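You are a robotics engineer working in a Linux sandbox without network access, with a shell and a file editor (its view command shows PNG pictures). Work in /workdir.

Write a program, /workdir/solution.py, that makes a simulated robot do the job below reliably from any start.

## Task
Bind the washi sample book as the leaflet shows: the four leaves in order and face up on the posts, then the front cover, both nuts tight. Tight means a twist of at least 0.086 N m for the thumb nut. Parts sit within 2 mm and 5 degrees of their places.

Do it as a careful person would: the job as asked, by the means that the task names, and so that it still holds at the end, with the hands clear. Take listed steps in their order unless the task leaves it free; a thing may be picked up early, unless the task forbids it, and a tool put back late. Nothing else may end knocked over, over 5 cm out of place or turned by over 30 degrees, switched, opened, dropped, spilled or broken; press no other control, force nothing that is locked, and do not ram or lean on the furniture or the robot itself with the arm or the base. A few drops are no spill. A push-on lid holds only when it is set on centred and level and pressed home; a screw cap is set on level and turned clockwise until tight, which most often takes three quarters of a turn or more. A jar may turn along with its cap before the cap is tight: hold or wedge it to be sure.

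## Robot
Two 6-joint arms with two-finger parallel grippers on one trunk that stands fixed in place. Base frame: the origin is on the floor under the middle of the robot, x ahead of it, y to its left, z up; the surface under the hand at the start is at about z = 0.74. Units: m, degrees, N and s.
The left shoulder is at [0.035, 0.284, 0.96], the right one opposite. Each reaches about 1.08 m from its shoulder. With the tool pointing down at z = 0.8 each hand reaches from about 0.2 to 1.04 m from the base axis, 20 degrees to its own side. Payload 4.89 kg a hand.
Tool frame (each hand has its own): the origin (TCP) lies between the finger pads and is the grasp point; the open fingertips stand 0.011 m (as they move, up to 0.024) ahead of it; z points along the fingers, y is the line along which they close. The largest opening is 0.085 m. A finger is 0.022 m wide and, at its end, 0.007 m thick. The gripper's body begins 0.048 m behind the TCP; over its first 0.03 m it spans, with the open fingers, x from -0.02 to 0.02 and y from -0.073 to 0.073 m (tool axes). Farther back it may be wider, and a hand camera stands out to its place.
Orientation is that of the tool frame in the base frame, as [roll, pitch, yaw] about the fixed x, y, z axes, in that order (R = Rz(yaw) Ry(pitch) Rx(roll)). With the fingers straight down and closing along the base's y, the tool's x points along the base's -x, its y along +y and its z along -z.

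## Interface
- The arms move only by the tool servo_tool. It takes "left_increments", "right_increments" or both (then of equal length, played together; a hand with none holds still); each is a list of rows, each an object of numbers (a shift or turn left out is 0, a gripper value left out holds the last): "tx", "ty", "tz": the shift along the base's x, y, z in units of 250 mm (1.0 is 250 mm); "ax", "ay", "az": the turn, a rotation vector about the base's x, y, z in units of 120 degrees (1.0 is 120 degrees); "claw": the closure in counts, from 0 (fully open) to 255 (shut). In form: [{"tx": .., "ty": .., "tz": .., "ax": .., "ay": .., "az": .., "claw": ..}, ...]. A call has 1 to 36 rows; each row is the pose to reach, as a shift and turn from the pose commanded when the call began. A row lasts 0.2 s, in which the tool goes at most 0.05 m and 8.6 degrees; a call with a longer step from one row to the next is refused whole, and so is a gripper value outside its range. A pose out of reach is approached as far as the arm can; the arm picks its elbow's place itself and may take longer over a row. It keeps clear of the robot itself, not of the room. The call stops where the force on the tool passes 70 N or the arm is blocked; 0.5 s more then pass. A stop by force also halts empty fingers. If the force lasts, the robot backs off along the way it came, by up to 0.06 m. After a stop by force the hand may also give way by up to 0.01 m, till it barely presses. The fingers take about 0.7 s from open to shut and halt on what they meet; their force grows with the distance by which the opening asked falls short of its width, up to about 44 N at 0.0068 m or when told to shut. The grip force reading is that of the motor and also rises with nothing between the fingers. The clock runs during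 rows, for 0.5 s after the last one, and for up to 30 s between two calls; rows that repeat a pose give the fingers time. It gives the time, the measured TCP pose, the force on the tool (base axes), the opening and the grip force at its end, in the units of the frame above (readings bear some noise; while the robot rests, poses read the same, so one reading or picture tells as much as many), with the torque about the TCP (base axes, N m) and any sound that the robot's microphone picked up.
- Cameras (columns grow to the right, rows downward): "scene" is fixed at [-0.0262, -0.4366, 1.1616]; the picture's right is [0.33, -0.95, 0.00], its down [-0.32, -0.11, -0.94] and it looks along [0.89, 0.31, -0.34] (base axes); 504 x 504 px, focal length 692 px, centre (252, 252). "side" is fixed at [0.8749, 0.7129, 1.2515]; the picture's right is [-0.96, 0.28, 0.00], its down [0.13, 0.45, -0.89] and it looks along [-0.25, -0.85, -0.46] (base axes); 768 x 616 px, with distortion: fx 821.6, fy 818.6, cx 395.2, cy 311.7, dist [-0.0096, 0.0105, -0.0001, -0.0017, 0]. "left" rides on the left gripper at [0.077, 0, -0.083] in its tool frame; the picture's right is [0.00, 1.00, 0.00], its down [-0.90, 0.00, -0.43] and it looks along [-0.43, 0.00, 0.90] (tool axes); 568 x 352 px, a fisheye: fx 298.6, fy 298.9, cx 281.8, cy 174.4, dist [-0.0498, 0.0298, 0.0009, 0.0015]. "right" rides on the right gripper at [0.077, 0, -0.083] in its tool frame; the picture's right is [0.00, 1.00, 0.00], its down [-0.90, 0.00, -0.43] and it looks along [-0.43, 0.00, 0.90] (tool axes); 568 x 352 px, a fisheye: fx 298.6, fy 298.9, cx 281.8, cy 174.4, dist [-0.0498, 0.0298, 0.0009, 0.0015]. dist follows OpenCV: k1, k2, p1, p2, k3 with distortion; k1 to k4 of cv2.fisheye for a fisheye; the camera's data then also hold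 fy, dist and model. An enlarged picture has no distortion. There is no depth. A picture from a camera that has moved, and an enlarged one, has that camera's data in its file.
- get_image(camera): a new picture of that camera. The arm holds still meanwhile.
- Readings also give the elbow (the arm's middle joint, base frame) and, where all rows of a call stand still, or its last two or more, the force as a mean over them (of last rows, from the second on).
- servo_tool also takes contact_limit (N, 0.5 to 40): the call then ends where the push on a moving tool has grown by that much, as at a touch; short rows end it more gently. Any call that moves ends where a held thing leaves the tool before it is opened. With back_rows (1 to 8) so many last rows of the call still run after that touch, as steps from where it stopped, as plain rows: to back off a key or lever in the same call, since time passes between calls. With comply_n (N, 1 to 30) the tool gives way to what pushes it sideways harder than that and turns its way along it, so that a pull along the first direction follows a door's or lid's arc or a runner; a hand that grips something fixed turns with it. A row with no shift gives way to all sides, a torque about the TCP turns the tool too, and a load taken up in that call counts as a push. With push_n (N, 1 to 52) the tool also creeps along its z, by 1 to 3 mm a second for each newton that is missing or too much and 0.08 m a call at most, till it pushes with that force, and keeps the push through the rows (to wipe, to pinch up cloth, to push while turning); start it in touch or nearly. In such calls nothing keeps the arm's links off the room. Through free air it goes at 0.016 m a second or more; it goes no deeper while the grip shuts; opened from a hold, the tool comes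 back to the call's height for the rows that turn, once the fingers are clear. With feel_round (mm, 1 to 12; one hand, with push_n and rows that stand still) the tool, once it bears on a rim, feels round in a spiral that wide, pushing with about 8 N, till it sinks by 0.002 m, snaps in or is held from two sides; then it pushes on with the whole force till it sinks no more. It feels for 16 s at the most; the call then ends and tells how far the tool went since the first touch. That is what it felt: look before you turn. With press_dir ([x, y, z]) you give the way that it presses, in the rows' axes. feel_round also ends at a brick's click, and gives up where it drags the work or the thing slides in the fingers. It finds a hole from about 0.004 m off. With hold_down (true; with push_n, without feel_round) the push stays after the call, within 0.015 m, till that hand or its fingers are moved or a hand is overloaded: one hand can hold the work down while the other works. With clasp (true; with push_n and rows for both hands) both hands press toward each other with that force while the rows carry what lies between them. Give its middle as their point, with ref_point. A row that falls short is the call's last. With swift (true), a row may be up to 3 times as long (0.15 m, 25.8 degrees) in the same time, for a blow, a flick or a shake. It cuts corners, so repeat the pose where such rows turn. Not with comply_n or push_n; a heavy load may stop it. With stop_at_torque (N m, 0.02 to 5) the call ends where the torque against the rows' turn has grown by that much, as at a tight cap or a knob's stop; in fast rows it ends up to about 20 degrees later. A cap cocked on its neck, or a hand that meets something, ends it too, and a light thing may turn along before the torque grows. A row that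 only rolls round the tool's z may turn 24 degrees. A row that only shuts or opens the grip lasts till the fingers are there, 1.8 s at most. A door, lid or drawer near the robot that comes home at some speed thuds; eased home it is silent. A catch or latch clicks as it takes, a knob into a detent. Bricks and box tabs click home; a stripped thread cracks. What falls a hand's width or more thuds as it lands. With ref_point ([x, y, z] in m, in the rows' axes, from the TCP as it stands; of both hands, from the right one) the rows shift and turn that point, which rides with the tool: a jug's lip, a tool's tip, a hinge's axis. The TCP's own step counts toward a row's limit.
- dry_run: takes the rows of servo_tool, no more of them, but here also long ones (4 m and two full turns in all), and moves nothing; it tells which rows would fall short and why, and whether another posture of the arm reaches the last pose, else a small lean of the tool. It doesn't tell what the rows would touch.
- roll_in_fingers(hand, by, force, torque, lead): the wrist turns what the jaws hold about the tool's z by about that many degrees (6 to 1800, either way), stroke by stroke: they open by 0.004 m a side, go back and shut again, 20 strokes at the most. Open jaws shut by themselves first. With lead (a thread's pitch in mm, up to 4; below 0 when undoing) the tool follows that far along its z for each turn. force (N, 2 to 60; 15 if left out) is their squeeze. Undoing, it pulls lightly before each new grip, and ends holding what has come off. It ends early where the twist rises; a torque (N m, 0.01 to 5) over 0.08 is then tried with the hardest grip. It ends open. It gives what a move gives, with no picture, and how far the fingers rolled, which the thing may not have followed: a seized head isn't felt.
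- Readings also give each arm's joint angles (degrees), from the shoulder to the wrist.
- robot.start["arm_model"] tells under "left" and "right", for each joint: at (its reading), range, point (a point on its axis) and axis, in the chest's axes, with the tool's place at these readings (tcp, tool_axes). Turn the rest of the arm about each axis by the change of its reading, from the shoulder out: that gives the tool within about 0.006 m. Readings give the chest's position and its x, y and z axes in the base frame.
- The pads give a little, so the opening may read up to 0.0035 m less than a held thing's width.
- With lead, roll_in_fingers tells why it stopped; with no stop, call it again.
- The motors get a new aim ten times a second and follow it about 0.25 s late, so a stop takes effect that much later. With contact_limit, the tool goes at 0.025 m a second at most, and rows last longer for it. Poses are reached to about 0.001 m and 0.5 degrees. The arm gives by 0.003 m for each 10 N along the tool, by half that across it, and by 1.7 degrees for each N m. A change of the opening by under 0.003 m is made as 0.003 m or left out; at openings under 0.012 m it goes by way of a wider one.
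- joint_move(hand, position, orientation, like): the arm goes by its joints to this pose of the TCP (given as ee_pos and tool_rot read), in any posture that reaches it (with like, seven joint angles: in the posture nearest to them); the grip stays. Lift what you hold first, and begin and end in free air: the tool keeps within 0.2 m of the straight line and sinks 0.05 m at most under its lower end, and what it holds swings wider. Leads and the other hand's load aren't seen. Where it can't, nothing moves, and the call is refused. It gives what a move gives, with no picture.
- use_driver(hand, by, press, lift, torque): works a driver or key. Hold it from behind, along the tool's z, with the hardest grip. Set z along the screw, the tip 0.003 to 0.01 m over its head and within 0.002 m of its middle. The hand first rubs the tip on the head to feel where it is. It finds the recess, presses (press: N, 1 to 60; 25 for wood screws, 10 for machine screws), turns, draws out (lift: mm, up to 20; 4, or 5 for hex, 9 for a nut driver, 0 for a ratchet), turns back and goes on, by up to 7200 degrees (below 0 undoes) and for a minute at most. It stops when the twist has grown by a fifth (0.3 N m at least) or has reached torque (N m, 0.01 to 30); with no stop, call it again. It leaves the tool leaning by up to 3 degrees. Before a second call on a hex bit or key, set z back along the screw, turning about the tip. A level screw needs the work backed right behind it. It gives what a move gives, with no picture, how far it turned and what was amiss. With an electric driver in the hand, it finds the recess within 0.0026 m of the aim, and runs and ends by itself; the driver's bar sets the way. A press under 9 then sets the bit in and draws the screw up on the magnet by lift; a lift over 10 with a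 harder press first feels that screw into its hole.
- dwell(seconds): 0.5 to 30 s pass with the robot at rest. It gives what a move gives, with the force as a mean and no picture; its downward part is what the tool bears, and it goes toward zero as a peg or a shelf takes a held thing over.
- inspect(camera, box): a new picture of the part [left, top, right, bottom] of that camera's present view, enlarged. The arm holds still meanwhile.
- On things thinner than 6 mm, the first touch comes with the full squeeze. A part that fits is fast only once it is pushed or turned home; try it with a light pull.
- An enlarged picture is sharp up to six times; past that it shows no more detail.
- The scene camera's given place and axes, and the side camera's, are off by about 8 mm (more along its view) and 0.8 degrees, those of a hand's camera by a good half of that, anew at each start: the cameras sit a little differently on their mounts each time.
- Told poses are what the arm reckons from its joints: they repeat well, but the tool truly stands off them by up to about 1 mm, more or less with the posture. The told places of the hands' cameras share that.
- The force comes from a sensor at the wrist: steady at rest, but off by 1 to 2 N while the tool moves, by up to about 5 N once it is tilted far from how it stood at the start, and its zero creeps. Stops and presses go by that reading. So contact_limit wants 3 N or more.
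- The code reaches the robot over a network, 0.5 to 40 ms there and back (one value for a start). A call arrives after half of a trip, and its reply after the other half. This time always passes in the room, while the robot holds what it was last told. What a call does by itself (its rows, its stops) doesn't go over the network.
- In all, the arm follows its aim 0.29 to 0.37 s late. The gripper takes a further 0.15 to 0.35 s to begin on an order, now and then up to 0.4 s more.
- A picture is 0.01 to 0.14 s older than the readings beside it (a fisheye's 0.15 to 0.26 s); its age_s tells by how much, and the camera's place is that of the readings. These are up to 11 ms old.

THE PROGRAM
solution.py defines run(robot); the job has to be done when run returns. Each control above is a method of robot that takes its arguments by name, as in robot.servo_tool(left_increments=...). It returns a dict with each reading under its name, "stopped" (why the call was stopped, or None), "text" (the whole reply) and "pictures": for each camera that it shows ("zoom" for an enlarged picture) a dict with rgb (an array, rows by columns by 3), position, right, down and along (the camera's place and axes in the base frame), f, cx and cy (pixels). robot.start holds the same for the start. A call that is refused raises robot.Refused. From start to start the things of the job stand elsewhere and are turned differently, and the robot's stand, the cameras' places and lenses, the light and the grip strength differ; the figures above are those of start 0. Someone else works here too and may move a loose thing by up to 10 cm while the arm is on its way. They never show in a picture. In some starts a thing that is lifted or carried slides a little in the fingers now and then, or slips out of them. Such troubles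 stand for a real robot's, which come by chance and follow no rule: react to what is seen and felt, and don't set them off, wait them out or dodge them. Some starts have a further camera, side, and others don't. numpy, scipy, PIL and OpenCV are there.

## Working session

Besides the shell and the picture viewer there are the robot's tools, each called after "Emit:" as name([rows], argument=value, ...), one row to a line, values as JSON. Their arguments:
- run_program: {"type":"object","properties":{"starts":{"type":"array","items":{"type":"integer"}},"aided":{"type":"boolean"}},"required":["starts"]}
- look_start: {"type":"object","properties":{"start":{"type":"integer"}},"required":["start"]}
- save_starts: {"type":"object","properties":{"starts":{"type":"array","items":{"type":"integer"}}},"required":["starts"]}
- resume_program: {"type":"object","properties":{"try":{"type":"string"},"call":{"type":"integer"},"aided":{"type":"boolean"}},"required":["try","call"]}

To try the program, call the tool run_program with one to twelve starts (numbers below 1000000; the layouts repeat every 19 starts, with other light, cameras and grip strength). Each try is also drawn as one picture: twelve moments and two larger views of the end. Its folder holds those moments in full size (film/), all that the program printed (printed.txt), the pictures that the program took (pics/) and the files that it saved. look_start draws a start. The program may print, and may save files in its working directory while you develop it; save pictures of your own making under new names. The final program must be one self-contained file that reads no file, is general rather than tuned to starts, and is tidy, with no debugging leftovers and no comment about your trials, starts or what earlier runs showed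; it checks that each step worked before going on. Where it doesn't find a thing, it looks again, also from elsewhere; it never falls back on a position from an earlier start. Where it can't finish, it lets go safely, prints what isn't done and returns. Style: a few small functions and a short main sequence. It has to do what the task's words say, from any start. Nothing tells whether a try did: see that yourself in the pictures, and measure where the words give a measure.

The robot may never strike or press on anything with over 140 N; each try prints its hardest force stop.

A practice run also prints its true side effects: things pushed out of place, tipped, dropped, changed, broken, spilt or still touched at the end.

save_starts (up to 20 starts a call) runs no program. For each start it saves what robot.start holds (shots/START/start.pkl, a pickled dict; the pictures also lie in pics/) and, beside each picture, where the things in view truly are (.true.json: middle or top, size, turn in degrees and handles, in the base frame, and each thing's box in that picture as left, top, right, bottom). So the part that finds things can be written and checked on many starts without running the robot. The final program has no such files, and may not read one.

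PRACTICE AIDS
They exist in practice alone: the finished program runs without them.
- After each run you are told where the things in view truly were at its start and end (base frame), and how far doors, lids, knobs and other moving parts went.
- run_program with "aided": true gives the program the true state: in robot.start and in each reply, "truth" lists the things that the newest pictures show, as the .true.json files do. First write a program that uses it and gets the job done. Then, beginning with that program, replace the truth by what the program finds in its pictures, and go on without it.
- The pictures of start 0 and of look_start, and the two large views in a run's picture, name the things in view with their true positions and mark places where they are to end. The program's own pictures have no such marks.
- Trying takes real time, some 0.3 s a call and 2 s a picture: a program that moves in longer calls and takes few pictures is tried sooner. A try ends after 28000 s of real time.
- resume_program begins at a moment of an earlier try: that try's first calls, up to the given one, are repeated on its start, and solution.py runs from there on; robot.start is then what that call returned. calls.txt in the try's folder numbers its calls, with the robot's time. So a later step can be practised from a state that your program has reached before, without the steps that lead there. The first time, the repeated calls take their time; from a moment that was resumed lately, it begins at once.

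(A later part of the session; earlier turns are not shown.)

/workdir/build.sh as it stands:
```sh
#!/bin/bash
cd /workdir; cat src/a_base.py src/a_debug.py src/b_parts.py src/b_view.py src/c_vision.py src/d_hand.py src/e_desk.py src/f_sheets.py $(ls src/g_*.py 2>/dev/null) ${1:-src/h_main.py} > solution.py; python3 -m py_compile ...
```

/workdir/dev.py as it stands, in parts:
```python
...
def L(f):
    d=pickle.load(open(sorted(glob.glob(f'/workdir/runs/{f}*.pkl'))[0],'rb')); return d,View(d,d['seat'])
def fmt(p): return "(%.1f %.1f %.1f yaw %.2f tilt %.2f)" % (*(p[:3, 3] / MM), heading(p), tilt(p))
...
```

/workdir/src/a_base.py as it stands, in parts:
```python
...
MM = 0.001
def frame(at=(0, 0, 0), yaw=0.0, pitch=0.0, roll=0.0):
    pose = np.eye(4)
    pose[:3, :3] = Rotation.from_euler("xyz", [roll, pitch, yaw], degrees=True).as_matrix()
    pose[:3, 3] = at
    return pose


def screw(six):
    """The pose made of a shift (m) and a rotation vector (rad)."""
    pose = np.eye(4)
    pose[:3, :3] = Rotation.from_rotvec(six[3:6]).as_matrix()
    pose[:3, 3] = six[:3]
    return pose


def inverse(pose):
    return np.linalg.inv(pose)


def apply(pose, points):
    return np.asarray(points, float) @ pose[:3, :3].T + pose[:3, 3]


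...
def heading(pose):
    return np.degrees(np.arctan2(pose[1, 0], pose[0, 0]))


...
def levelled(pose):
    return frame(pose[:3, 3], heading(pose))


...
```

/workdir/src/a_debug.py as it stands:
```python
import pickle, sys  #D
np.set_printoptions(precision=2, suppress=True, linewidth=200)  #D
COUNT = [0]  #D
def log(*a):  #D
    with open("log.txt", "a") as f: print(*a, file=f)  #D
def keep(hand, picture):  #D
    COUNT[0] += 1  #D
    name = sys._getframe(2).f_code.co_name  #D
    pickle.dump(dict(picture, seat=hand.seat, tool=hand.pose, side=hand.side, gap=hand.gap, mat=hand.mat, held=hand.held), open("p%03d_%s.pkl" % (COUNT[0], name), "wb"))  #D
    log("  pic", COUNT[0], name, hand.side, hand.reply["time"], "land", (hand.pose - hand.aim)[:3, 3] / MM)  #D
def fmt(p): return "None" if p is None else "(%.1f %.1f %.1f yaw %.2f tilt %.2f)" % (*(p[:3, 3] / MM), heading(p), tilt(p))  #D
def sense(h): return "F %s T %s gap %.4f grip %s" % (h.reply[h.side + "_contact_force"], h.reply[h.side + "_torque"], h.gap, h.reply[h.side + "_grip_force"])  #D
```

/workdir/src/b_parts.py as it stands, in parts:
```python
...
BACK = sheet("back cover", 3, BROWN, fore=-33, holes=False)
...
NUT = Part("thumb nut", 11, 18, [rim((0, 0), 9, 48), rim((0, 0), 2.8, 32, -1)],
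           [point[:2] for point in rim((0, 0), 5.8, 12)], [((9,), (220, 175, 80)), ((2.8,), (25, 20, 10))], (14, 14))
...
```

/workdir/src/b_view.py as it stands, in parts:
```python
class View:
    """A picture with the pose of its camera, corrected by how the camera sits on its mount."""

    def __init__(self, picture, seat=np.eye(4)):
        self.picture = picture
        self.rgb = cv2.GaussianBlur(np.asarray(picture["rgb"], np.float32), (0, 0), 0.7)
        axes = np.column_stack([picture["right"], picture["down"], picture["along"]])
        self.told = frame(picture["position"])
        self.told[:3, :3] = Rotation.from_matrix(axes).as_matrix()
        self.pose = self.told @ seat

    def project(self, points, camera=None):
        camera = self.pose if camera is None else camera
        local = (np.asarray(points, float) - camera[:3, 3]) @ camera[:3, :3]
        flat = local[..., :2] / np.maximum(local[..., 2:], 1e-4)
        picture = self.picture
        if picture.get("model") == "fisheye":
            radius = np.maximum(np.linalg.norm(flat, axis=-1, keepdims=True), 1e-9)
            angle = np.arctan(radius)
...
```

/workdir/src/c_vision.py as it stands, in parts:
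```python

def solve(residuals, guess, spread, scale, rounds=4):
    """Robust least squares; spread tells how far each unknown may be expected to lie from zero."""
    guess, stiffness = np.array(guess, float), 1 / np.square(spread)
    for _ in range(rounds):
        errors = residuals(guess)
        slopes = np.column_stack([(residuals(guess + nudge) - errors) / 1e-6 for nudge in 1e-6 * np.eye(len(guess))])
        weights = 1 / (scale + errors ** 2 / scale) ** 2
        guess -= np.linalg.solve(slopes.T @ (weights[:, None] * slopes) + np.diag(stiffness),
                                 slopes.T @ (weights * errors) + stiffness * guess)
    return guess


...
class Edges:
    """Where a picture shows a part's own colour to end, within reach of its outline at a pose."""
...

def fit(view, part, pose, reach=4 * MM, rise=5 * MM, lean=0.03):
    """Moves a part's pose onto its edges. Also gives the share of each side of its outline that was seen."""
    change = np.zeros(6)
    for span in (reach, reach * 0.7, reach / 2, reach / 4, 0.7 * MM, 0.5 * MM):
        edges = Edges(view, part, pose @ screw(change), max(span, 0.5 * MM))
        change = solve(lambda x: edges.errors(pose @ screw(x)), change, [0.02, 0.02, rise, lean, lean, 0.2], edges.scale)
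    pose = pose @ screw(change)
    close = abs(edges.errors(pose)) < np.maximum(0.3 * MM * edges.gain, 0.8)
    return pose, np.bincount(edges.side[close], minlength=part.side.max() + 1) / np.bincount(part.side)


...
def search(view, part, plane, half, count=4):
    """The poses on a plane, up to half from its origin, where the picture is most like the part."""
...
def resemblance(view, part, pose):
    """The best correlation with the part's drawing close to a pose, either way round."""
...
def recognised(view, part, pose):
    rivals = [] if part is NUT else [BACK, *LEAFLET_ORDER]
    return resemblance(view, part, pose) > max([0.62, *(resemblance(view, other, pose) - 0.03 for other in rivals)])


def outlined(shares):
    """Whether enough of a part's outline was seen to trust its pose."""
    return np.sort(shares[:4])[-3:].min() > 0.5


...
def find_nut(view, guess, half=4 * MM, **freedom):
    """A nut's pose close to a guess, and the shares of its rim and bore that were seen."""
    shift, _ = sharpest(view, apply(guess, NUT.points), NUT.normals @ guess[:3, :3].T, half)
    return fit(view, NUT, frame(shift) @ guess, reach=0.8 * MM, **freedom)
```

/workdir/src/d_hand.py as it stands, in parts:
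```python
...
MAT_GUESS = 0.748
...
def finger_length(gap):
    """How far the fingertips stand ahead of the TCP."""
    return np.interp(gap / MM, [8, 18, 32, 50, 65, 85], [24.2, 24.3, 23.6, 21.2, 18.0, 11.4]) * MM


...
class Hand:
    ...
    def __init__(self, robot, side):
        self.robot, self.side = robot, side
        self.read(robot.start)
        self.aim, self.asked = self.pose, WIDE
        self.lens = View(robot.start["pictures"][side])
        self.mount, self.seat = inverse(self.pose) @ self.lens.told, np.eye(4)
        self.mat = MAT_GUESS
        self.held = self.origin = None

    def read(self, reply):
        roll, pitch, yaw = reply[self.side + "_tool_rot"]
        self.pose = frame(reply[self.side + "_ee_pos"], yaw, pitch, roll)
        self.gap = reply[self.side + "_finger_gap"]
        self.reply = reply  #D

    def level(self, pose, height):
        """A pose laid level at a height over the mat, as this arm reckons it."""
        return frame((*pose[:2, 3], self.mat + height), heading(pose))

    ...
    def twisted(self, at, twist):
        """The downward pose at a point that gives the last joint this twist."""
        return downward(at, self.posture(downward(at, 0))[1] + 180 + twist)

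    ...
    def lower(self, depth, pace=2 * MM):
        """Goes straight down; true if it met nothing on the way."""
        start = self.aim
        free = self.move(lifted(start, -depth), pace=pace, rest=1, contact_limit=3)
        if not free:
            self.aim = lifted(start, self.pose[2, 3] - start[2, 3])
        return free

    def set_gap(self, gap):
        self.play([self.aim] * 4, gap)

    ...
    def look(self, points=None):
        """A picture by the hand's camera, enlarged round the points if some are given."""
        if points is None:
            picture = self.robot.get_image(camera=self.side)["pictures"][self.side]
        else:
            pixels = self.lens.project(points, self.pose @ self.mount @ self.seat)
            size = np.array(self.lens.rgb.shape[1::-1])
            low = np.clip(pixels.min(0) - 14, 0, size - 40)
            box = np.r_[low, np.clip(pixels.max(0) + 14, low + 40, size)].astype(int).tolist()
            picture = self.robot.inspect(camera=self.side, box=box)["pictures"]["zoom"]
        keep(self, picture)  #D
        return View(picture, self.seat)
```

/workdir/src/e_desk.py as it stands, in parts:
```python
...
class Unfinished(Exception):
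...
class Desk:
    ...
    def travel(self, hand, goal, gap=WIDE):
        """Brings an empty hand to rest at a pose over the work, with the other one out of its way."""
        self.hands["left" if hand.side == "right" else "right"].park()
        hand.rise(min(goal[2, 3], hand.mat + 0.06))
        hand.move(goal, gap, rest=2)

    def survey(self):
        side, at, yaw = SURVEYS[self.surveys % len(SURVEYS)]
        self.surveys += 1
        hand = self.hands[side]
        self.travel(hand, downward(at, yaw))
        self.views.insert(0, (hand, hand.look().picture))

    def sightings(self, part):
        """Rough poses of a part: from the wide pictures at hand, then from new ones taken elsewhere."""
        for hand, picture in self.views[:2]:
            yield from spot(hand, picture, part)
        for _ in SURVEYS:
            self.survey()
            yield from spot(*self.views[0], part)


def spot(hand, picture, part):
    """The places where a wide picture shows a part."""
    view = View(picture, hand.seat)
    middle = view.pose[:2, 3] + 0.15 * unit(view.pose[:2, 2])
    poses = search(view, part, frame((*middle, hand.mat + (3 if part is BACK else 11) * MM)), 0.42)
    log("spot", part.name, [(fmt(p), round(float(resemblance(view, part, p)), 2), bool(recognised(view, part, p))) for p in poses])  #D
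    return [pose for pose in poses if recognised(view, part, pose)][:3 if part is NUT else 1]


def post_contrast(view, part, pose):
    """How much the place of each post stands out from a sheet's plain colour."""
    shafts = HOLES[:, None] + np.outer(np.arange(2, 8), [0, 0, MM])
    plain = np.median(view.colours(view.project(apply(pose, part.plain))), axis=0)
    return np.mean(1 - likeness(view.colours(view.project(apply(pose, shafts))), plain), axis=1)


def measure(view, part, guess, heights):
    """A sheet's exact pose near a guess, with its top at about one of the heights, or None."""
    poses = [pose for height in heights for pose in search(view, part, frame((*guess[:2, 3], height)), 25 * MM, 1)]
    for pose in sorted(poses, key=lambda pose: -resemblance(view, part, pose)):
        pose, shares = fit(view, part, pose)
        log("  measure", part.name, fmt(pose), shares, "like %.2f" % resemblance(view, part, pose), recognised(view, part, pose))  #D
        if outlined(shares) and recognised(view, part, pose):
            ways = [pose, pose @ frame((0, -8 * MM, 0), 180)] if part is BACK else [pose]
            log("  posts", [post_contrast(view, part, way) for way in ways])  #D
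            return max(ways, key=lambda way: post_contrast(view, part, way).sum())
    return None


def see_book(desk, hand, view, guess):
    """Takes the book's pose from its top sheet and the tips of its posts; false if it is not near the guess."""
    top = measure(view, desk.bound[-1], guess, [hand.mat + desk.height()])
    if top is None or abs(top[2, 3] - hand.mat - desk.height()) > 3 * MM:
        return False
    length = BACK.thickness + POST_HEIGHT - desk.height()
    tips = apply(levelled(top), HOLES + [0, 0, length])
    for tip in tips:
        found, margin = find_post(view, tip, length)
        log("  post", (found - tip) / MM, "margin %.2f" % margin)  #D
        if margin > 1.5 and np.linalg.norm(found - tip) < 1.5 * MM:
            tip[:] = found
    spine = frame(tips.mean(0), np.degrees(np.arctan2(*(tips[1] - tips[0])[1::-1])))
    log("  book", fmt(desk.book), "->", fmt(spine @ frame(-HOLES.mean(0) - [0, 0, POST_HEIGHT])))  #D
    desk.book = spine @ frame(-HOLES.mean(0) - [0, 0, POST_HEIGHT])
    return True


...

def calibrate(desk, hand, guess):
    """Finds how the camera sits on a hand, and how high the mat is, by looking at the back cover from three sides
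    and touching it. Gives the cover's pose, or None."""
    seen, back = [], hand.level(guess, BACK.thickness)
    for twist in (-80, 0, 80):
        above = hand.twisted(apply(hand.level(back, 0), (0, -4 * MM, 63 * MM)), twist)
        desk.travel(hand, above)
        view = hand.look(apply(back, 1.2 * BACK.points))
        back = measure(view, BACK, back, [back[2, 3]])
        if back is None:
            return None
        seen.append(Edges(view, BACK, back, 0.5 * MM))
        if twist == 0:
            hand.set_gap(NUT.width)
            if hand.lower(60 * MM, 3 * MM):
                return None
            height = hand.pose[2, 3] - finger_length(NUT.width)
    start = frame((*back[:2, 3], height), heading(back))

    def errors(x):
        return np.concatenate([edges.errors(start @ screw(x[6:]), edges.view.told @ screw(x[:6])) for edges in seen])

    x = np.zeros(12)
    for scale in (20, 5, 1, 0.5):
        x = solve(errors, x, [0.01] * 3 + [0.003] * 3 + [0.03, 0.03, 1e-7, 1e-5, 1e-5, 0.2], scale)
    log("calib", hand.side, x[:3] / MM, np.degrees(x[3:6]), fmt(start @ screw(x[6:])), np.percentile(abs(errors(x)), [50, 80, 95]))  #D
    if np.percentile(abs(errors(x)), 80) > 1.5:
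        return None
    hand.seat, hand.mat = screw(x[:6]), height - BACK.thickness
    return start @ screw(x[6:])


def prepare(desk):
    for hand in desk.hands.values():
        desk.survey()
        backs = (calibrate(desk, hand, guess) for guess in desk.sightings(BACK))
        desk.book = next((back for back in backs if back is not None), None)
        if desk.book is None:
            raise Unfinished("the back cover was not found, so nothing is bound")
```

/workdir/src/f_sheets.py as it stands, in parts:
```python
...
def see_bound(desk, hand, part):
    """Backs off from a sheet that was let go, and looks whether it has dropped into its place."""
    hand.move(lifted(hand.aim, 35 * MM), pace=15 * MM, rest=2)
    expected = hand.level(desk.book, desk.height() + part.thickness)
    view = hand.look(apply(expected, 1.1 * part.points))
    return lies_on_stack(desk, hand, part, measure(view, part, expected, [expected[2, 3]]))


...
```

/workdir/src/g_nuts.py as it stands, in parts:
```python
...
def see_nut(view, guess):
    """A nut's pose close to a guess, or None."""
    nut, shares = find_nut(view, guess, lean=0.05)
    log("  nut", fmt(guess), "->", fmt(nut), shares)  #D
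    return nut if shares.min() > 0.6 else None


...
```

View /workdir/v/m.png

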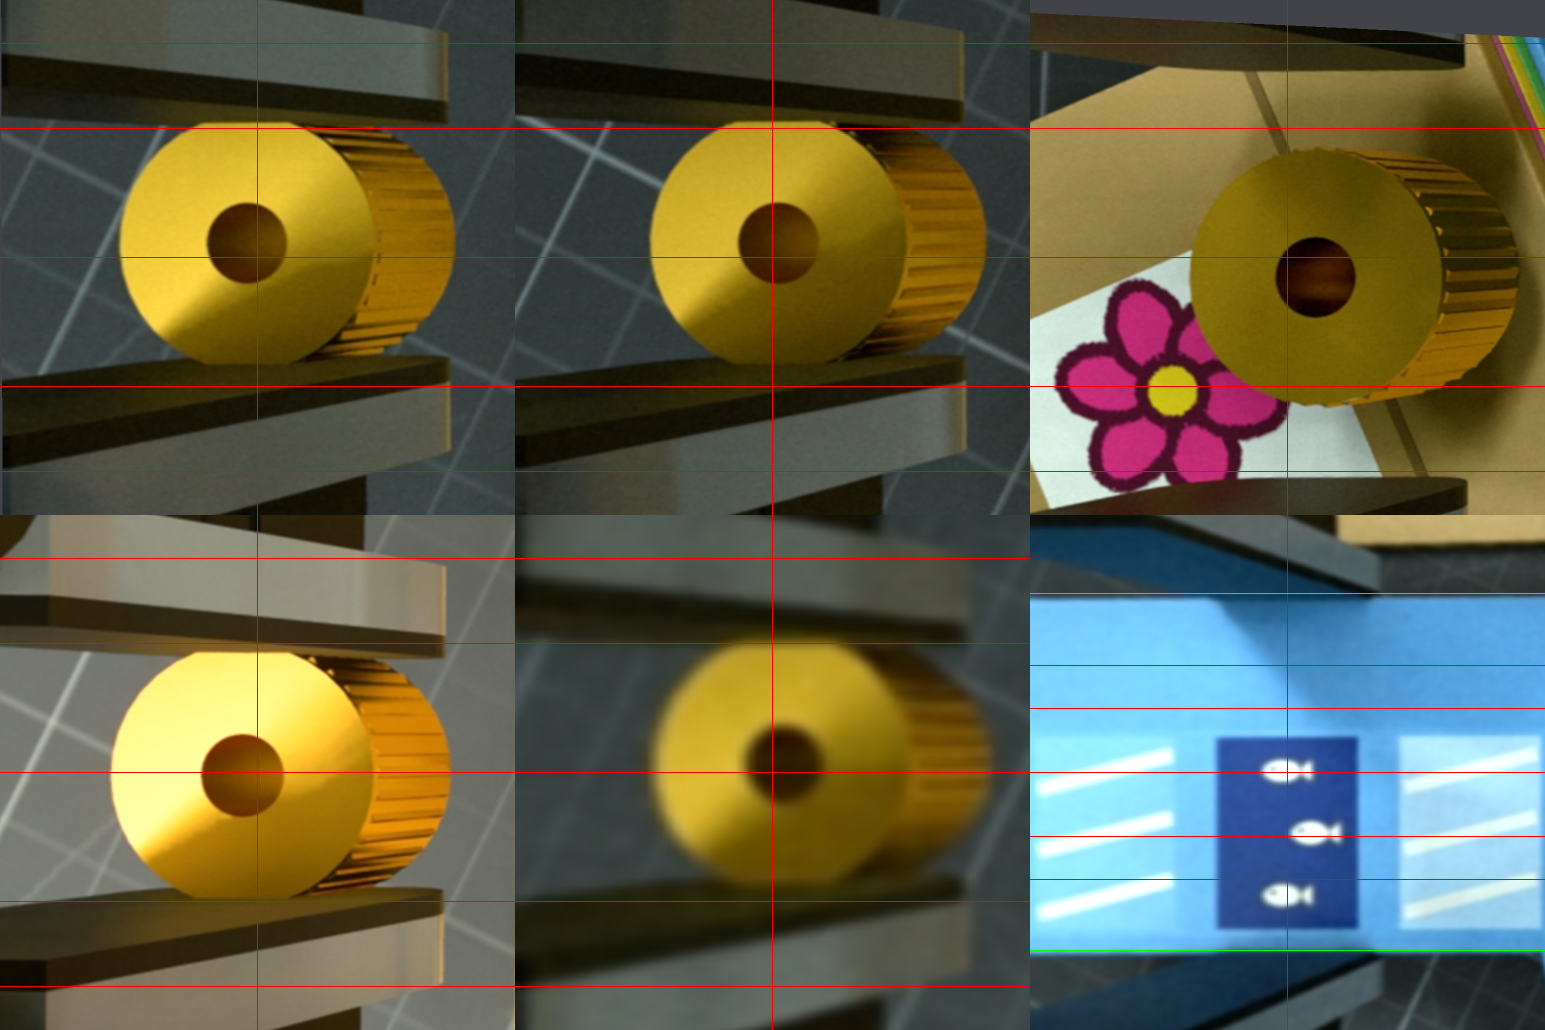

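```bash
cd /workdir && cat > t6.py <<'E'
from dev import *
for n in ('p001','p002','p003','p004','p010','p027','p078','p079','p080','p081','p093'):
    d,v=L('015_start1/'+n); m=inverse(d['tool'])@v.told
    print(n,m[:3,3]/MM,'right',np.round(m[:3,0],4).tolist(),'along',np.round(m[:3,2],4).tolist(),d['rgb'].shape,d['f'],d['cx'],d['cy'],d.get('age_s'),d.get('model'))
print(d.keys())
E
python3 t6.py
```

```text
p001 [ 77.07  -1.14 -83.5 ] right [-0.0005, 1.0, 0.0005] along [-0.4306, -0.0007, 0.9025] (352, 568, 3) 298.6 281.8 174.4 0.171 fisheye
p002 [ 76.09  -0.54 -83.53] right [-0.0013, 1.0, -0.0002] along [-0.4324, -0.0004, 0.9017] (568, 568, 3) 471.9 253.3 320.5 0.196 None
p003 [ 77.08  -1.27 -83.44] right [-0.0009, 1.0, 0.0011] along [-0.4303, -0.0014, 0.9027] (568, 568, 3) 443.8 285.5 273.7 0.192 None
p004 [ 77.93   0.29 -83.27] right [-0.0019, 1.0, 0.0014] along [-0.4292, -0.0021, 0.9032] (568, 568, 3) 470.0 312.8 325.0 0.169 None
p010 [ 77.6    0.33 -83.12] right [-0.0008, 1.0, -0.0004] along [-0.4288, -0.0, 0.9034] (568, 568, 3) 347.4 377.6 281.3 0.19 None
p027 [ 77.5   -0.55 -83.04] right [-0.0019, 1.0, 0.0011] along [-0.4309, -0.0018, 0.9024] (568, 568, 3) 308.8 271.7 397.8 0.181 None
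p078 [ 77.28  -0.82 -83.14] right [-0.0014, 1.0, 0.0017] along [-0.4306, -0.0022, 0.9025] (568, 568, 3) 1433.3 242.2 108.0 0.175 None
p079 [ 76.55   1.07 -83.3 ] right [-0.0015, 1.0, -0.001] along [-0.4297, 0.0003, 0.903] (568, 568, 3) 1971.1 240.2 -135.8 0.196 None
p080 [ 76.68   1.1  -83.37] right [-0.0005, 1.0, -0.0014] along [-0.4289, 0.0011, 0.9034] (568, 568, 3) 1971.1 233.1 -129.2 0.168 None
p081 [ 76.82   1.11 -83.5 ] right [-0.0006, 1.0, -0.0002] along [-0.4289, -0.0001, 0.9033] (568, 568, 3) 1946.9 237.2 -127.2 0.169 None
p093 [ 77.28  -0.87 -83.27] right [-0.0014, 1.0, 0.0015] along [-0.4299, -0.0019, 0.9029] (568, 568, 3) 1431.7 249.9 103.4 0.168 None
dict_keys(['position', 'right', 'down', 'along', 'f', 'cx', 'cy', 'age_s', 'rgb', 'seat', 'tool', 'side', 'gap', 'mat', 'held'])
```

```bash
cd /workdir && python3 - <<'E'
def sub(p,a,b,n=1):
    s=open(p).read(); assert s.count(a)>=1,(p,a); open(p,'w').write(s.replace(a,b) if n==0 else s.replace(a,b,n))
sub('src/b_view.py','''    """A picture with the pose of its camera, corrected by how the camera sits on its mount."""

    def __init__(self, picture, seat=np.eye(4)):
        self.picture = picture
        self.rgb = cv2.GaussianBlur(np.asarray(picture["rgb"], np.float32), (0, 0), 0.7)
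        axes = np.column_stack([picture["right"], picture["down"], picture["along"]])
        self.told = frame(picture["position"])
        self.told[:3, :3] = Rotation.from_matrix(axes).as_matrix()
        self.pose = self.told @ seat
''','''    """A picture with the pose of its camera."""

    def __init__(self, picture, pose):
        self.picture, self.pose = picture, pose
        self.rgb = cv2.GaussianBlur(np.asarray(picture["rgb"], np.float32), (0, 0), 0.7)
''')
sub('src/d_hand.py','''        self.lens = View(robot.start["pictures"][side])
        self.mount, self.seat = inverse(self.pose) @ self.lens.told, np.eye(4)
        self.mat = MAT_GUESS
''','''        picture = robot.start["pictures"][side]
        camera = frame(picture["position"])
        camera[:3, :3] = Rotation.from_matrix(np.c_[picture["right"], picture["down"], picture["along"]]).as_matrix()
        self.lens, self.mount = View(picture, camera), inverse(self.pose) @ camera
        self.mat, self.stop = MAT_GUESS, ""
''')
sub('src/d_hand.py','self.pose @ self.mount @ self.seat)','self.pose @ self.mount)')
sub('src/d_hand.py','return View(picture, self.seat)','return View(picture, self.pose @ self.mount)')
sub('src/a_debug.py','seat=hand.seat,','mount=hand.mount,')
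sub('dev.py',"return d,View(d,d['seat'])","return d,View(d,d['tool']@d['mount'])")
sub('src/e_desk.py','self.views.insert(0, (hand, hand.look().picture))','self.views.insert(0, (hand.look(), hand.mat))')
sub('src/e_desk.py','''        for hand, picture in self.views[:2]:
            yield from spot(hand, picture, part)''','''        for view, mat in self.views[:2]:
            yield from spot(view, mat, part)''')
sub('src/e_desk.py','''def spot(hand, picture, part):
    """The places where a wide picture shows a part."""
    view = View(picture, hand.seat)
''','''def spot(view, mat, part):
    """The places where a wide picture shows a part."""
''')
sub('src/e_desk.py','frame((*middle, hand.mat + (3','frame((*middle, mat + (3')
s=open('src/e_desk.py').read()
a=s.index('def measure('); b=s.index('def see_book(')
s=s[:a]+'''def measure(view, part, guess, heights, leans=(FREE, LEVEL)):
    """A sheet's exact pose near a guess, with its top at about one of the heights, or None."""
    starts = [pose for height in heights for pose in search(view, part, frame((*guess[:2, 3], height)), 25 * MM, 1)]
    for start in sorted(starts, key=lambda pose: -resemblance(view, part, pose)):
        for lean in leans:
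            pose, shares = fit(view, part, start, lean=lean)
            log("  measure", part.name, fmt(pose), shares, "like %.2f" % resemblance(view, part, pose), recognised(view, part, pose))  #D
            if outlined(shares) and recognised(view, part, pose):
                ways = [pose, pose @ frame((0, -8 * MM, 0), 180)] if part is BACK else [pose]
                log("  posts", [post_contrast(view, part, way) for way in ways])  #D
                return max(ways, key=lambda way: post_contrast(view, part, way).sum())
    return None


'''+s[b:]
a=s.index('def calibrate(')
s=s[:a]+'''def calibrate(desk, hand, guess):
    """Finds how the camera sits on a hand, and how high the mat is, by looking at the back cover from three sides
    and touching it. Gives the cover's pose, or None."""
    seen, back = [], hand.level(guess, BACK.thickness)
    for twist in (-80, 0, 80):
        above = hand.twisted(apply(hand.level(back, 63 * MM), (0, -4 * MM, 0)), twist)
        desk.travel(hand, above @ frame((-20 * MM, -35 * MM, 0)) if twist else above)
        view = hand.look(apply(back, 1.2 * BACK.points))
        back = measure(view, BACK, back, [back[2, 3]])
        if back is None:
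            return None
        seen.append(Edges(view, BACK, back, 0.5 * MM))
        if not twist:
            hand.set_gap(NUT.width)
            if hand.lower(60 * MM, 3 * MM):
                return None
            height = hand.pose[2, 3] - finger_length(NUT.width)
    start = frame((*back[:2, 3], height), heading(back))

    def errors(x):
        return np.concatenate([edges.errors(start @ screw(x[6:]), edges.view.pose @ screw(x[:6])) for edges in seen])

    x = np.zeros(12)
    for scale in (20, 5, 1, 0.5):
        x = solve(errors, x, [0.01] * 6 + [0.03, 0.03, 1e-7, 0.002, 0.002, 0.2], scale)
    log("calib", hand.side, x[:3] / MM, np.degrees(x[3:6]), fmt(start @ screw(x[6:])), np.percentile(abs(errors(x)), [50, 80, 95]))  #D
    if np.percentile(abs(errors(x)), 80) > 1.5:
        return None
    hand.mount, hand.mat = hand.mount @ screw(x[:6]), height - BACK.thickness
    return levelled(start @ screw(x[6:]))


def prepare(desk):
    for hand in desk.hands.values():
        backs = (calibrate(desk, hand, guess) for guess in desk.sightings(BACK))
        desk.book = next((back for back in backs if back is not None), None)
        if desk.book is None:
            raise Unfinished("the back cover was not found")
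    desk.views = []
'''
open('src/e_desk.py','w').write(s)
sub('src/e_desk.py','guess, [hand.mat + desk.height()])','guess, [hand.mat + desk.height()], [LEVEL])')
sub('src/f_sheets.py','expected, [expected[2, 3]]))','expected, [expected[2, 3]], [LEVEL]))')
sub('src/c_vision.py','''

def solve(''','''

# ---------------------------------------------------------------- seeing parts in pictures

FREE, LEVEL = 0.05, 1e-6  # how far a fit may tilt a part (rad)


def solve(''')
sub('src/c_vision.py','rise=5 * MM, lean=0.03','rise=5 * MM, lean=FREE')
sub('src/g_nuts.py','find_nut(view, guess, lean=0.05)','find_nut(view, guess)')
E
./build.sh; cat > sl.sh <<'E'
#!/bin/bash
# short log
grep -v '^spot\|  posts\|  pressed\|  pic' runs/$1/log.txt | sed 's/stopped in row/row/; s/the force on the tool changed.*off \[/touch off [/; s/ tilt 0.00//g; s/ hand)//' | cut -c1-${2:-170}
E
chmod +x sl.sh
```

```text
926 solution.py
```

Emit:
run_program(starts=[0,2,3,4,5,6])

```text
start 0: the program ran to its end; ended at 770 s after 347 calls; force stops 0; side effects: none; picture: runs/016_start0/film.png
truly, at the start (base frame, m): back cover middle [0.761, -0.013, 0.758], turned 112.0 degrees; blue sample leaf middle [0.883, 0.059, 0.763], turned -134.0 degrees; green sample leaf middle [0.633, -0.3, 0.763], turned -139.0 degrees; yellow sample leaf middle [0.946, -0.005, 0.763], turned -138.0 degrees; pink sample leaf middle [0.821, 0.124, 0.763], turned -133.0 degrees; front cover middle [0.573, -0.239, 0.763], turned -134.0 degrees; thumb nut middle [0.543, -0.143, 0.753], turned -136.0 degrees; thumb nut middle [0.496, -0.188, 0.753], turned -136.0 degrees; sample book leaflet middle [0.846, -0.359, 0.873], turned -131.0 degrees; short leaf rest middle [0.604, -0.271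, 0.755], turned -136.0 degrees; black work mat middle [0.704, -0.064, 0.744], turned -136.0 degrees; long leaf rest middle [0.886, 0.056, 0.755], turned -136.0 degrees
truly, at the end (base frame, m): back cover middle [0.771, -0.023, 0.758], turned 111.0 degrees; blue sample leaf middle [0.771, -0.023, 0.752], turned 111.0 degrees; green sample leaf middle [0.771, -0.023, 0.754], turned 111.0 degrees; yellow sample leaf middle [0.771, -0.024, 0.756], turned 111.0 degrees; pink sample leaf middle [0.77, -0.023, 0.758], turned 111.0 degrees; front cover middle [0.767, -0.024, 0.76], turned 112.0 degrees; thumb nut middle [0.768, -0.072, 0.767], turned 107.0 degrees; thumb nut middle [0.736, 0.012, 0.767], turned 111.0 degrees; short leaf rest middle [0.605, -0.271, 0.755], turned -136.0 degrees
The book is bound and both nuts are tight.

start 2: the program ran to its end; ended at 533 s after 255 calls; force stops 0; side effects: none; picture: runs/016_start2/film.png
truly, at the start (base frame, m): back cover middle [0.646, 0.006, 0.758], turned -7.0 degrees; blue sample leaf middle [0.814, 0.126, 0.763], turned -133.0 degrees; green sample leaf middle [0.57, -0.238, 0.763], turned -138.0 degrees; yellow sample leaf middle [0.878, 0.063, 0.763], turned -137.0 degrees; pink sample leaf middle [0.75, 0.19, 0.763], turned -132.0 degrees; front cover middle [0.509, -0.177, 0.763], turned -133.0 degrees; thumb nut middle [0.478, -0.065, 0.753], turned 26.0 degrees; thumb nut middle [0.448, -0.105, 0.753], turned 162.0 degrees; long leaf rest middle [0.817, 0.124, 0.755], turned -135.0 degrees; short leaf rest middle [0.541, -0.209, 0.755], turned -135.0 degrees; black work mat middle [0.636, 0.0, 0.744], turned -135.0 degrees; sample book leaflet middle [0.841, -0.241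, 0.873], turned -138.0 degrees
truly, at the end (base frame, m): back cover middle [0.649, -0.001, 0.758], turned -6.0 degrees; blue sample leaf middle [0.649, -0.001, 0.752], turned -6.0 degrees; green sample leaf middle [0.649, -0.002, 0.754], turned -6.0 degrees; yellow sample leaf middle [0.649, -0.001, 0.756], turned -6.0 degrees; pink sample leaf middle [0.649, -0.001, 0.758], turned -6.0 degrees; front cover middle [0.65, 0.002, 0.76], turned -6.0 degrees; thumb nut middle [0.606, 0.024, 0.767], turned -22.0 degrees; thumb nut middle [0.531, -0.092, 0.753], turned 174.0 degrees; short leaf rest middle [0.541, -0.209, 0.755], turned -135.0 degrees
Not finished: a nut was not found

start 3: the program ran to its end; ended at 672 s after 340 calls; force stops 0; side effects: none; picture: runs/016_start3/film.png
truly, at the start (base frame, m): back cover middle [0.763, -0.043, 0.758], turned 167.0 degrees; blue sample leaf middle [0.885, 0.056, 0.763], turned -133.0 degrees; green sample leaf middle [0.641, -0.308, 0.763], turned -138.0 degrees; yellow sample leaf middle [0.948, -0.008, 0.763], turned -137.0 degrees; pink sample leaf middle [0.821, 0.119, 0.763], turned -132.0 degrees; front cover middle [0.58, -0.248, 0.763], turned -133.0 degrees; thumb nut middle [0.526, -0.17, 0.753], turned -83.0 degrees; thumb nut middle [0.499, -0.221, 0.753], turned 133.0 degrees; short leaf rest middle [0.612, -0.279, 0.755], turned -135.0 degrees; black work mat middle [0.707, -0.071, 0.744], turned -135.0 degrees; long leaf rest middle [0.887, 0.053, 0.755], turned -135.0 degrees; sample book leaflet middle [0.916, -0.318, 0.873], turned -139.0 degrees
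truly, at the end (base frame, m): back cover middle [0.772, -0.039, 0.758], turned 169.0 degrees; blue sample leaf middle [0.773, -0.039, 0.752], turned 170.0 degrees; green sample leaf middle [0.773, -0.039, 0.754], turned 169.0 degrees; yellow sample leaf middle [0.773, -0.039, 0.756], turned 170.0 degrees; pink sample leaf middle [0.773, -0.039, 0.758], turned 170.0 degrees; front cover middle [0.772, -0.043, 0.76], turned 170.0 degrees; thumb nut middle [0.813, -0.067, 0.767], turned 163.0 degrees; thumb nut middle [0.724, -0.05, 0.767], turned 16.0 degrees; short leaf rest middle [0.612, -0.279, 0.755], turned -135.0 degrees
The book is bound and both nuts are tight.

start 4: the program ran to its end; ended at 678 s after 326 calls; force stops 0; side effects: none; picture: runs/016_start4/film.png
truly, at the start (base frame, m): back cover middle [0.738, 0.021, 0.758], turned -4.0 degrees; blue sample leaf middle [0.889, 0.151, 0.763], turned -133.0 degrees; green sample leaf middle [0.646, -0.214, 0.763], turned -138.0 degrees; yellow sample leaf middle [0.953, 0.088, 0.763], turned -137.0 degrees; pink sample leaf middle [0.825, 0.214, 0.763], turned -132.0 degrees; front cover middle [0.585, -0.153, 0.763], turned -133.0 degrees; thumb nut middle [0.559, -0.032, 0.753], turned 105.0 degrees; thumb nut middle [0.507, -0.104, 0.753], turned -135.0 degrees; short leaf rest middle [0.617, -0.185, 0.755], turned -135.0 degrees; sample book leaflet middle [0.948, -0.227, 0.873], turned -138.0 degrees; black work mat middle [0.712, 0.024, 0.744], turned -135.0 degrees; long leaf rest middle [0.892, 0.148, 0.755], turned -135.0 degrees
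truly, at the end (base frame, m): back cover middle [0.75, 0.018, 0.758], turned -1.0 degrees; blue sample leaf middle [0.75, 0.019, 0.752], turned -2.0 degrees; green sample leaf middle [0.75, 0.018, 0.754], turned -2.0 degrees; yellow sample leaf middle [0.75, 0.018, 0.756], turned -2.0 degrees; pink sample leaf middle [0.749, 0.018, 0.758], turned -2.0 degrees; front cover middle [0.749, 0.022, 0.76], turned -2.0 degrees; thumb nut middle [0.705, 0.039, 0.767], turned -131.0 degrees; thumb nut middle [0.795, 0.037, 0.767], turned -8.0 degrees; short leaf rest middle [0.617, -0.185, 0.755], turned -135.0 degrees
The book is bound and both nuts are tight.

start 5: the program ran to its end; ended at 675 s after 345 calls; force stops 0; side effects: none; picture: runs/016_start5/film.png
truly, at the start (base frame, m): back cover middle [0.683, 0.024, 0.758], turned -135.0 degrees; blue sample leaf middle [0.849, 0.162, 0.763], turned -133.0 degrees; green sample leaf middle [0.605, -0.202, 0.763], turned -138.0 degrees; yellow sample leaf middle [0.913, 0.098, 0.763], turned -137.0 degrees; pink sample leaf middle [0.785, 0.225, 0.763], turned -132.0 degrees; front cover middle [0.544, -0.142, 0.763], turned -133.0 degrees; thumb nut middle [0.513, -0.02, 0.753], turned 43.0 degrees; thumb nut middle [0.467, -0.092, 0.753], turned -135.0 degrees; short leaf rest middle [0.576, -0.173, 0.755], turned -135.0 degrees; long leaf rest middle [0.852, 0.159, 0.755], turned -135.0 degrees; sample book leaflet middle [0.85, -0.244, 0.873], turned -136.0 degrees; black work mat middle [0.672, 0.035, 0.744], turned -135.0 degrees
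truly, at the end (base frame, m): back cover middle [0.682, 0.027, 0.758], turned -133.0 degrees; blue sample leaf middle [0.681, 0.026, 0.752], turned -133.0 degrees; green sample leaf middle [0.681, 0.027, 0.754], turned -133.0 degrees; yellow sample leaf middle [0.681, 0.027, 0.756], turned -133.0 degrees; pink sample leaf middle [0.681, 0.027, 0.758], turned -133.0 degrees; front cover middle [0.684, 0.024, 0.76], turned -133.0 degrees; thumb nut middle [0.666, -0.019, 0.767], turned 138.0 degrees; thumb nut middle [0.727, 0.046, 0.767], turned -140.0 degrees; short leaf rest middle [0.577, -0.173, 0.755], turned -135.0 degrees
The book is bound and both nuts are tight.

start 6: the program ran to its end; ended at 705 s after 337 calls; force stops 0; side effects: none; picture: runs/016_start6/film.png
truly, at the start (base frame, m): back cover middle [0.661, -0.075, 0.758], turned -154.0 degrees; blue sample leaf middle [0.814, 0.056, 0.763], turned -133.0 degrees; green sample leaf middle [0.57, -0.308, 0.763], turned -138.0 degrees; yellow sample leaf middle [0.878, -0.008, 0.763], turned -137.0 degrees; pink sample leaf middle [0.75, 0.119, 0.763], turned -132.0 degrees; front cover middle [0.509, -0.248, 0.763], turned -133.0 degrees; thumb nut middle [0.46, -0.154, 0.753], turned -83.0 degrees; thumb nut middle [0.431, -0.198, 0.753], turned -135.0 degrees; sample book leaflet middle [0.836, -0.287, 0.873], turned -135.0 degrees; short leaf rest middle [0.541, -0.279, 0.755], turned -135.0 degrees; black work mat middle [0.636, -0.071, 0.744], turned -135.0 degrees; long leaf rest middle [0.817, 0.053, 0.755], turned -135.0 degrees
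truly, at the end (base frame, m): back cover middle [0.671, -0.07, 0.758], turned -153.0 degrees; blue sample leaf middle [0.67, -0.07, 0.752], turned -153.0 degrees; green sample leaf middle [0.67, -0.07, 0.754], turned -153.0 degrees; yellow sample leaf middle [0.67, -0.07, 0.756], turned -153.0 degrees; pink sample leaf middle [0.67, -0.07, 0.758], turned -153.0 degrees; front cover middle [0.672, -0.074, 0.76], turned -153.0 degrees; thumb nut middle [0.64, -0.108, 0.767], turned -168.0 degrees; thumb nut middle [0.72, -0.068, 0.767], turned 155.0 degrees; short leaf rest middle [0.542, -0.279, 0.755], turned -135.0 degrees
The book is bound and both nuts are tight.
```

```bash
cd /workdir && ./sl.sh 016_start2 | grep -v 'measure\|  post\|  book\|aim\|on stack' | head -80; grep -n 'spot thumb\|pick_nut\|survey' runs/016_start2/log.txt | cut -c1-400
```

```text
   STOP left 21.6 row 17 (left: touch off [-0.4   0.02 23.8 ] F [0.4, -0.2, 1.1] T [0.02, 0.04, 0.01] gap 0.0180 grip 0.1
calib left [-1.53 -4.88 -0.44] [ 0.24 -0.14  0.27] (646.4 10.3 750.5 yaw -7.31 tilt 0.11) [0.13 0.28 0.77]
   STOP right 48.7 row 16 (right: touch off [ 0.3   0.88 24.  ] F [-0.8, 0.2, 1.4] T [-0.02, -0.13, -0.01] gap 0.0180 grip 0.1
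calib right [ 3.46 -0.07  4.9 ] [0.26 0.19 0.22] (645.7 9.8 750.7 yaw -7.00 tilt 0.04) [0.04 0.09 0.15]
plan blue leaf left 180 0 0.8814814305612992
gripped blue leaf F [0.3, 0.0, 0.5] T [0.03, 0.04, 0.02] gap 0.0499 grip 18.7
held (0.1 0.3 16.8 yaw 179.96) -> (-0.0 -0.1 17.0 yaw 180.00 tilt 0.40)
lowered 14.4 F [0.3, 0.1, 0.8] T [-0.01, 0.05, 0.01] gap 0.0499 grip 18.8
plan green leaf left 180 0 0.9086914079426838
gripped green leaf F [0.4, 0.2, 0.5] T [-0.03, 0.04, 0.01] gap 0.0499 grip 18.9
held (-12.5 -0.3 16.1 yaw 179.92 tilt 0.20) -> (-13.1 -0.1 16.3 yaw 179.95 tilt 0.78)
lowered 11.3 F [0.2, -0.2, 0.4] T [0.02, 0.04, 0.01] gap 0.0499 grip 18.0
plan yellow leaf left 180 0 0.9785903447273593
gripped yellow leaf F [0.5, 0.1, 2.8] T [-0.01, 0.07, 0.0] gap 0.0499 grip 18.5
held (12.8 -0.2 16.9 yaw 179.71 tilt 0.20) -> (12.5 -0.1 17.5 yaw -179.99 tilt 2.12)
lowered 9.4 F [0.1, 0.1, 0.4] T [-0.03, 0.02, 0.01] gap 0.0499 grip 17.7
plan pink leaf left 180 0 0.8640149288713748
gripped pink leaf F [0.5, 0.2, 2.6] T [-0.06, 0.12, 0.01] gap 0.0499 grip 19.0
held (0.5 -0.3 16.7 yaw 179.81) -> (0.5 -0.2 16.6 yaw 179.86 tilt 0.68)
lowered 8.7 F [0.1, 0.2, 0.4] T [-0.02, 0.01, 0.0] gap 0.0499 grip 18.6
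plan front cover left 180 0 0.8211698062911361
gripped front cover F [0.1, 0.4, 0.6] T [-0.06, 0.01, 0.01] gap 0.0499 grip 18.6
held (0.4 -0.0 16.4 yaw -179.82 tilt 0.10) -> (-0.2 -0.1 16.1 yaw -179.88 tilt 0.48)
lowered 7.4 F [0.2, 0.1, 0.1] T [0.0, 0.05, 0.0] gap 0.0499 grip 19.0
  nut (478.2 -65.3 758.5 yaw 0.00) -> (478.0 -64.7 759.1 yaw 0.00 tilt 0.99) [0.98 1.  ]
gripped thumb nut F [0.0, 0.2, 0.3] T [-0.01, 0.01, 0.0] gap 0.0180 grip 19.3
  nut (601.6 16.1 785.3 yaw 82.56 tilt 0.22) -> (600.9 15.9 784.8 yaw 82.57 tilt 0.54) [0.85 1.  ]
held (-0.3 -0.2 18.5 yaw -0.02 tilt 0.54)
   STOP left 242.6 row 8 (left: touch off [-0.27 -0.4   3.39] F [0.0, -0.1, 1.0] T [0.01, -0.01, 0.0] gap 0.0177 grip 17.7
set sunk 2.11 [ 0.3  -0.06] F [0.0, -0.1, 1.0] T [0.01, -0.01, 0.0] gap 0.0177 grip 17.7
  nut (604.0 31.4 777.2 yaw 82.42) -> (604.5 31.5 777.2 yaw 82.43 tilt 0.45) [0.92 1.  ]
nut over seat 4.69 seated False proofs 0
  turned 304 False (605.2 30.7 793.4 yaw 6.20 tilt 0.36) F [0.6, -0.7, 8.0] T [-0.01, -0.04, 0.0] gap 0.0180 grip 18.9
  nut (604.5 31.5 777.2 yaw 82.43) -> (605.1 30.5 776.8 yaw 82.42 tilt 0.52) [0.98 1.  ]
nut over seat 4.27 seated False proofs 0
  turned 305 False (605.7 29.7 792.9 yaw 6.10 tilt 0.22) F [0.9, 1.6, 8.3] T [-0.01, 0.0, 0.0] gap 0.0177 grip 18.6
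  nut (605.1 30.5 776.8 yaw 82.42) -> (605.5 29.6 776.1 yaw 82.43 tilt 0.55) [0.96 1.  ]
nut over seat 3.63 seated False proofs 0
  turned 305 False (605.8 28.8 792.0 yaw 6.00 tilt 0.28) F [0.5, -0.8, 6.6] T [-0.05, 0.12, 0.01] gap 0.0170 grip 18.9
  nut (605.5 29.6 776.1 yaw 82.43) -> (606.0 28.8 775.2 yaw 82.42 tilt 0.55) [0.98 1.  ]
nut over seat 2.68 seated False proofs 0
  turned 305 False (606.5 27.9 790.8 yaw 5.90 tilt 0.32) F [1.7, -1.3, 5.9] T [-0.07, 0.04, 0.02] gap 0.0170 grip 19.2
  nut (606.0 28.8 775.2 yaw 82.42) -> (606.1 27.7 774.9 yaw 82.44 tilt 0.69) [0.92 1.  ]
nut over seat 2.44 seated False proofs 0
  turned 305 False (606.5 26.8 790.9 yaw 5.80 tilt 0.28) F [1.4, 1.3, 5.8] T [-0.05, 0.02, -0.02] gap 0.0170 grip 18.9
  nut (606.1 27.7 774.9 yaw 82.44) -> (606.3 26.8 774.1 yaw 82.44 tilt 0.57) [0.94 1.  ]
nut over seat 1.60 seated False proofs 0
  turned 305 False (606.4 25.9 789.8 yaw 5.80 tilt 0.10) F [0.6, 1.2, 5.2] T [-0.06, 0.0, 0.0] gap 0.0170 grip 18.9
  nut (606.3 26.8 774.1 yaw 82.44) -> (606.3 25.7 773.3 yaw 82.42 tilt 0.59) [0.94 0.97]
nut over seat 0.82 seated False proofs 0
  turned 305 False (606.8 24.3 788.7 yaw 5.60 tilt 0.22) F [1.8, -1.7, 4.8] T [-0.04, -0.08, 0.03] gap 0.0170 grip 18.4
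  nut (606.3 25.7 773.3 yaw 82.42) -> (606.5 24.4 772.6 yaw 82.44 tilt 0.51) [0.94 0.97]
nut over seat 0.08 seated False proofs 0
  turned 32 True (606.4 23.8 789.3 yaw -80.90 tilt 0.20) F [-0.7, 0.1, 0.5] T [0.01, -0.03, -0.06] gap 0.0170 grip 18.4
  nut (606.5 24.4 772.6 yaw 82.44) -> (606.2 24.3 772.9 yaw 82.45 tilt 0.68) [0.85 1.  ]
nut over seat 0.36 seated True proofs 0
  turned 17 True (606.1 24.1 790.6 yaw -65.90 tilt 0.22) F [-0.1, 0.2, 0.6] T [-0.01, 0.03, -0.08] gap 0.0170 grip 40.7
  nut (606.2 24.3 772.9 yaw 82.45) -> (606.1 24.5 772.5 yaw 82.45 tilt 0.48) [0.94 0.97]
nut over seat 0.03 seated True proofs 1
  turned 2 True (606.8 23.9 789.6 yaw -50.80) F [-0.6, 0.2, 0.4] T [-0.04, 0.0, -0.07] gap 0.0180 grip 40.9
  nut (606.1 24.5 772.5 yaw 82.45) -> (606.2 24.6 772.4 yaw 82.45 tilt 0.53) [0.92 1.  ]
nut over seat -0.09 seated True proofs 2
  nut (447.7 -104.9 758.5 yaw 0.00) -> (447.7 -104.9 759.6 yaw -0.00 tilt 0.93) [0.92 1.  ]
gripped thumb nut F [0.0, 0.0, 0.6] T [0.01, 0.02, 0.02] gap 0.0180 grip 19.3
RECOVER
  nut (530.5 -92.0 758.5 yaw 0.00) -> (531.0 -92.1 757.7 yaw -0.01 tilt 1.00) [0.98 0.22]
  nut (531.1 -91.9 758.5 yaw 0.00) -> (531.0 -92.0 757.9 yaw -0.03 tilt 0.97) [0.98 0.25]
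  nut (530.6 -92.1 758.5 yaw 0.00) -> (530.9 -92.0 757.8 yaw -0.02 tilt 0.93) [0.98 0.28]
  nut (531.2 -91.8 758.5 yaw 0.00) -> (531.0 -92.0 757.8 yaw -0.01 tilt 0.91) [0.98 0.22]
  nut (530.6 -92.0 758.5 yaw 0.00) -> (530.9 -91.9 758.0 yaw 0.00 tilt 0.92) [0.96 0.31]
1:  pic 1 survey left 5.0 land [-0.4 -0.3  0.1]
26:  pic 8 survey right 59.1 land [-0.1  0.2 -0.3]
138:spot thumb nut [('(477.2 -65.3 758.7 yaw 0.00 tilt 0.00)', 0.93, True), ('(447.2 -106.3 758.7 yaw 0.00 tilt 0.00)', 0.92, True), ('(800.2 109.7 758.7 yaw 0.00 tilt 0.00)', 0.51, False)]
139:  pic 24 pick_nut left 224.9 land [ 0.21  0.1  -0.4 ]
212:  pic 38 survey left 434.5 land [ 0.1  0.1 -0.3]
213:spot thumb nut [('(606.5 25.5 758.5 yaw 0.00 tilt 0.00)', 0.67, True)]
214:  pic 39 survey right 441.2 land [ 0.1  1.  -0.5]
215:spot thumb nut [('(446.7 -105.9 758.7 yaw 0.00 tilt 0.00)', 0.91, True), ('(613.7 32.1 758.7 yaw 0.00 tilt 0.00)', 0.58, False)]
216:  pic 40 pick_nut left 448.4 land [ 0.27  0.13 -0.2 ]
227:  pic 42 survey left 465.0 land [0.3 0.3 0.1]
228:spot thumb nut [('(599.5 16.1 758.5 yaw 0.00 tilt 0.00)', 0.51, False)]
229:  pic 43 survey right 472.6 land [-0.4  1.4 -0.2]
230:spot thumb nut [('(530.5 -92.0 758.7 yaw 0.00 tilt 0.00)', 0.93, True)]
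231:  pic 44 pick_nut left 480.9 land [ 0.07  0.17 -0.2 ]
233:  pic 45 survey left 484.6 land [0.  0.  0.1]
234:spot thumb nut [('(530.1 -87.9 758.5 yaw 0.00 tilt 0.00)', 0.82, True), ('(602.1 20.1 758.5 yaw 0.00 tilt 0.00)', 0.55, False)]
235:  pic 46 pick_nut left 489.0 land [ 0.51  0.25 -0.  ]
237:  pic 47 survey right 497.7 land [-0.1  0.8 -0.6]
238:spot thumb nut [('(529.6 -91.1 758.7 yaw 0.00 tilt 0.00)', 0.91, True)]
239:  pic 48 pick_nut left 505.6 land [-0.37 -0.39 -0.4 ]
241:  pic 49 survey left 508.6 land [0.3 0.1 0.2]
242:spot thumb nut [('(529.2 -91.8 758.5 yaw 0.00 tilt 0.00)', 0.89, True), ('(607.2 25.2 758.5 yaw 0.00 tilt 0.00)', 0.66, True)]
243:  pic 50 pick_nut left 512.4 land [-0.08  0.06 -0.5 ]
245:  pic 51 survey right 520.5 land [-0.9  0.9 -0.3]
246:spot thumb nut [('(529.6 -92.0 758.7 yaw 0.00 tilt 0.00)', 0.77, True), ('(613.6 33.0 758.7 yaw 0.00 tilt 0.00)', 0.58, False), ('(421.6 -488.0 758.7 yaw 0.00 tilt 0.00)', 0.5, False)]
247:  pic 52 pick_nut left 527.8 land [ 0.01  0.15 -0.5 ]
```

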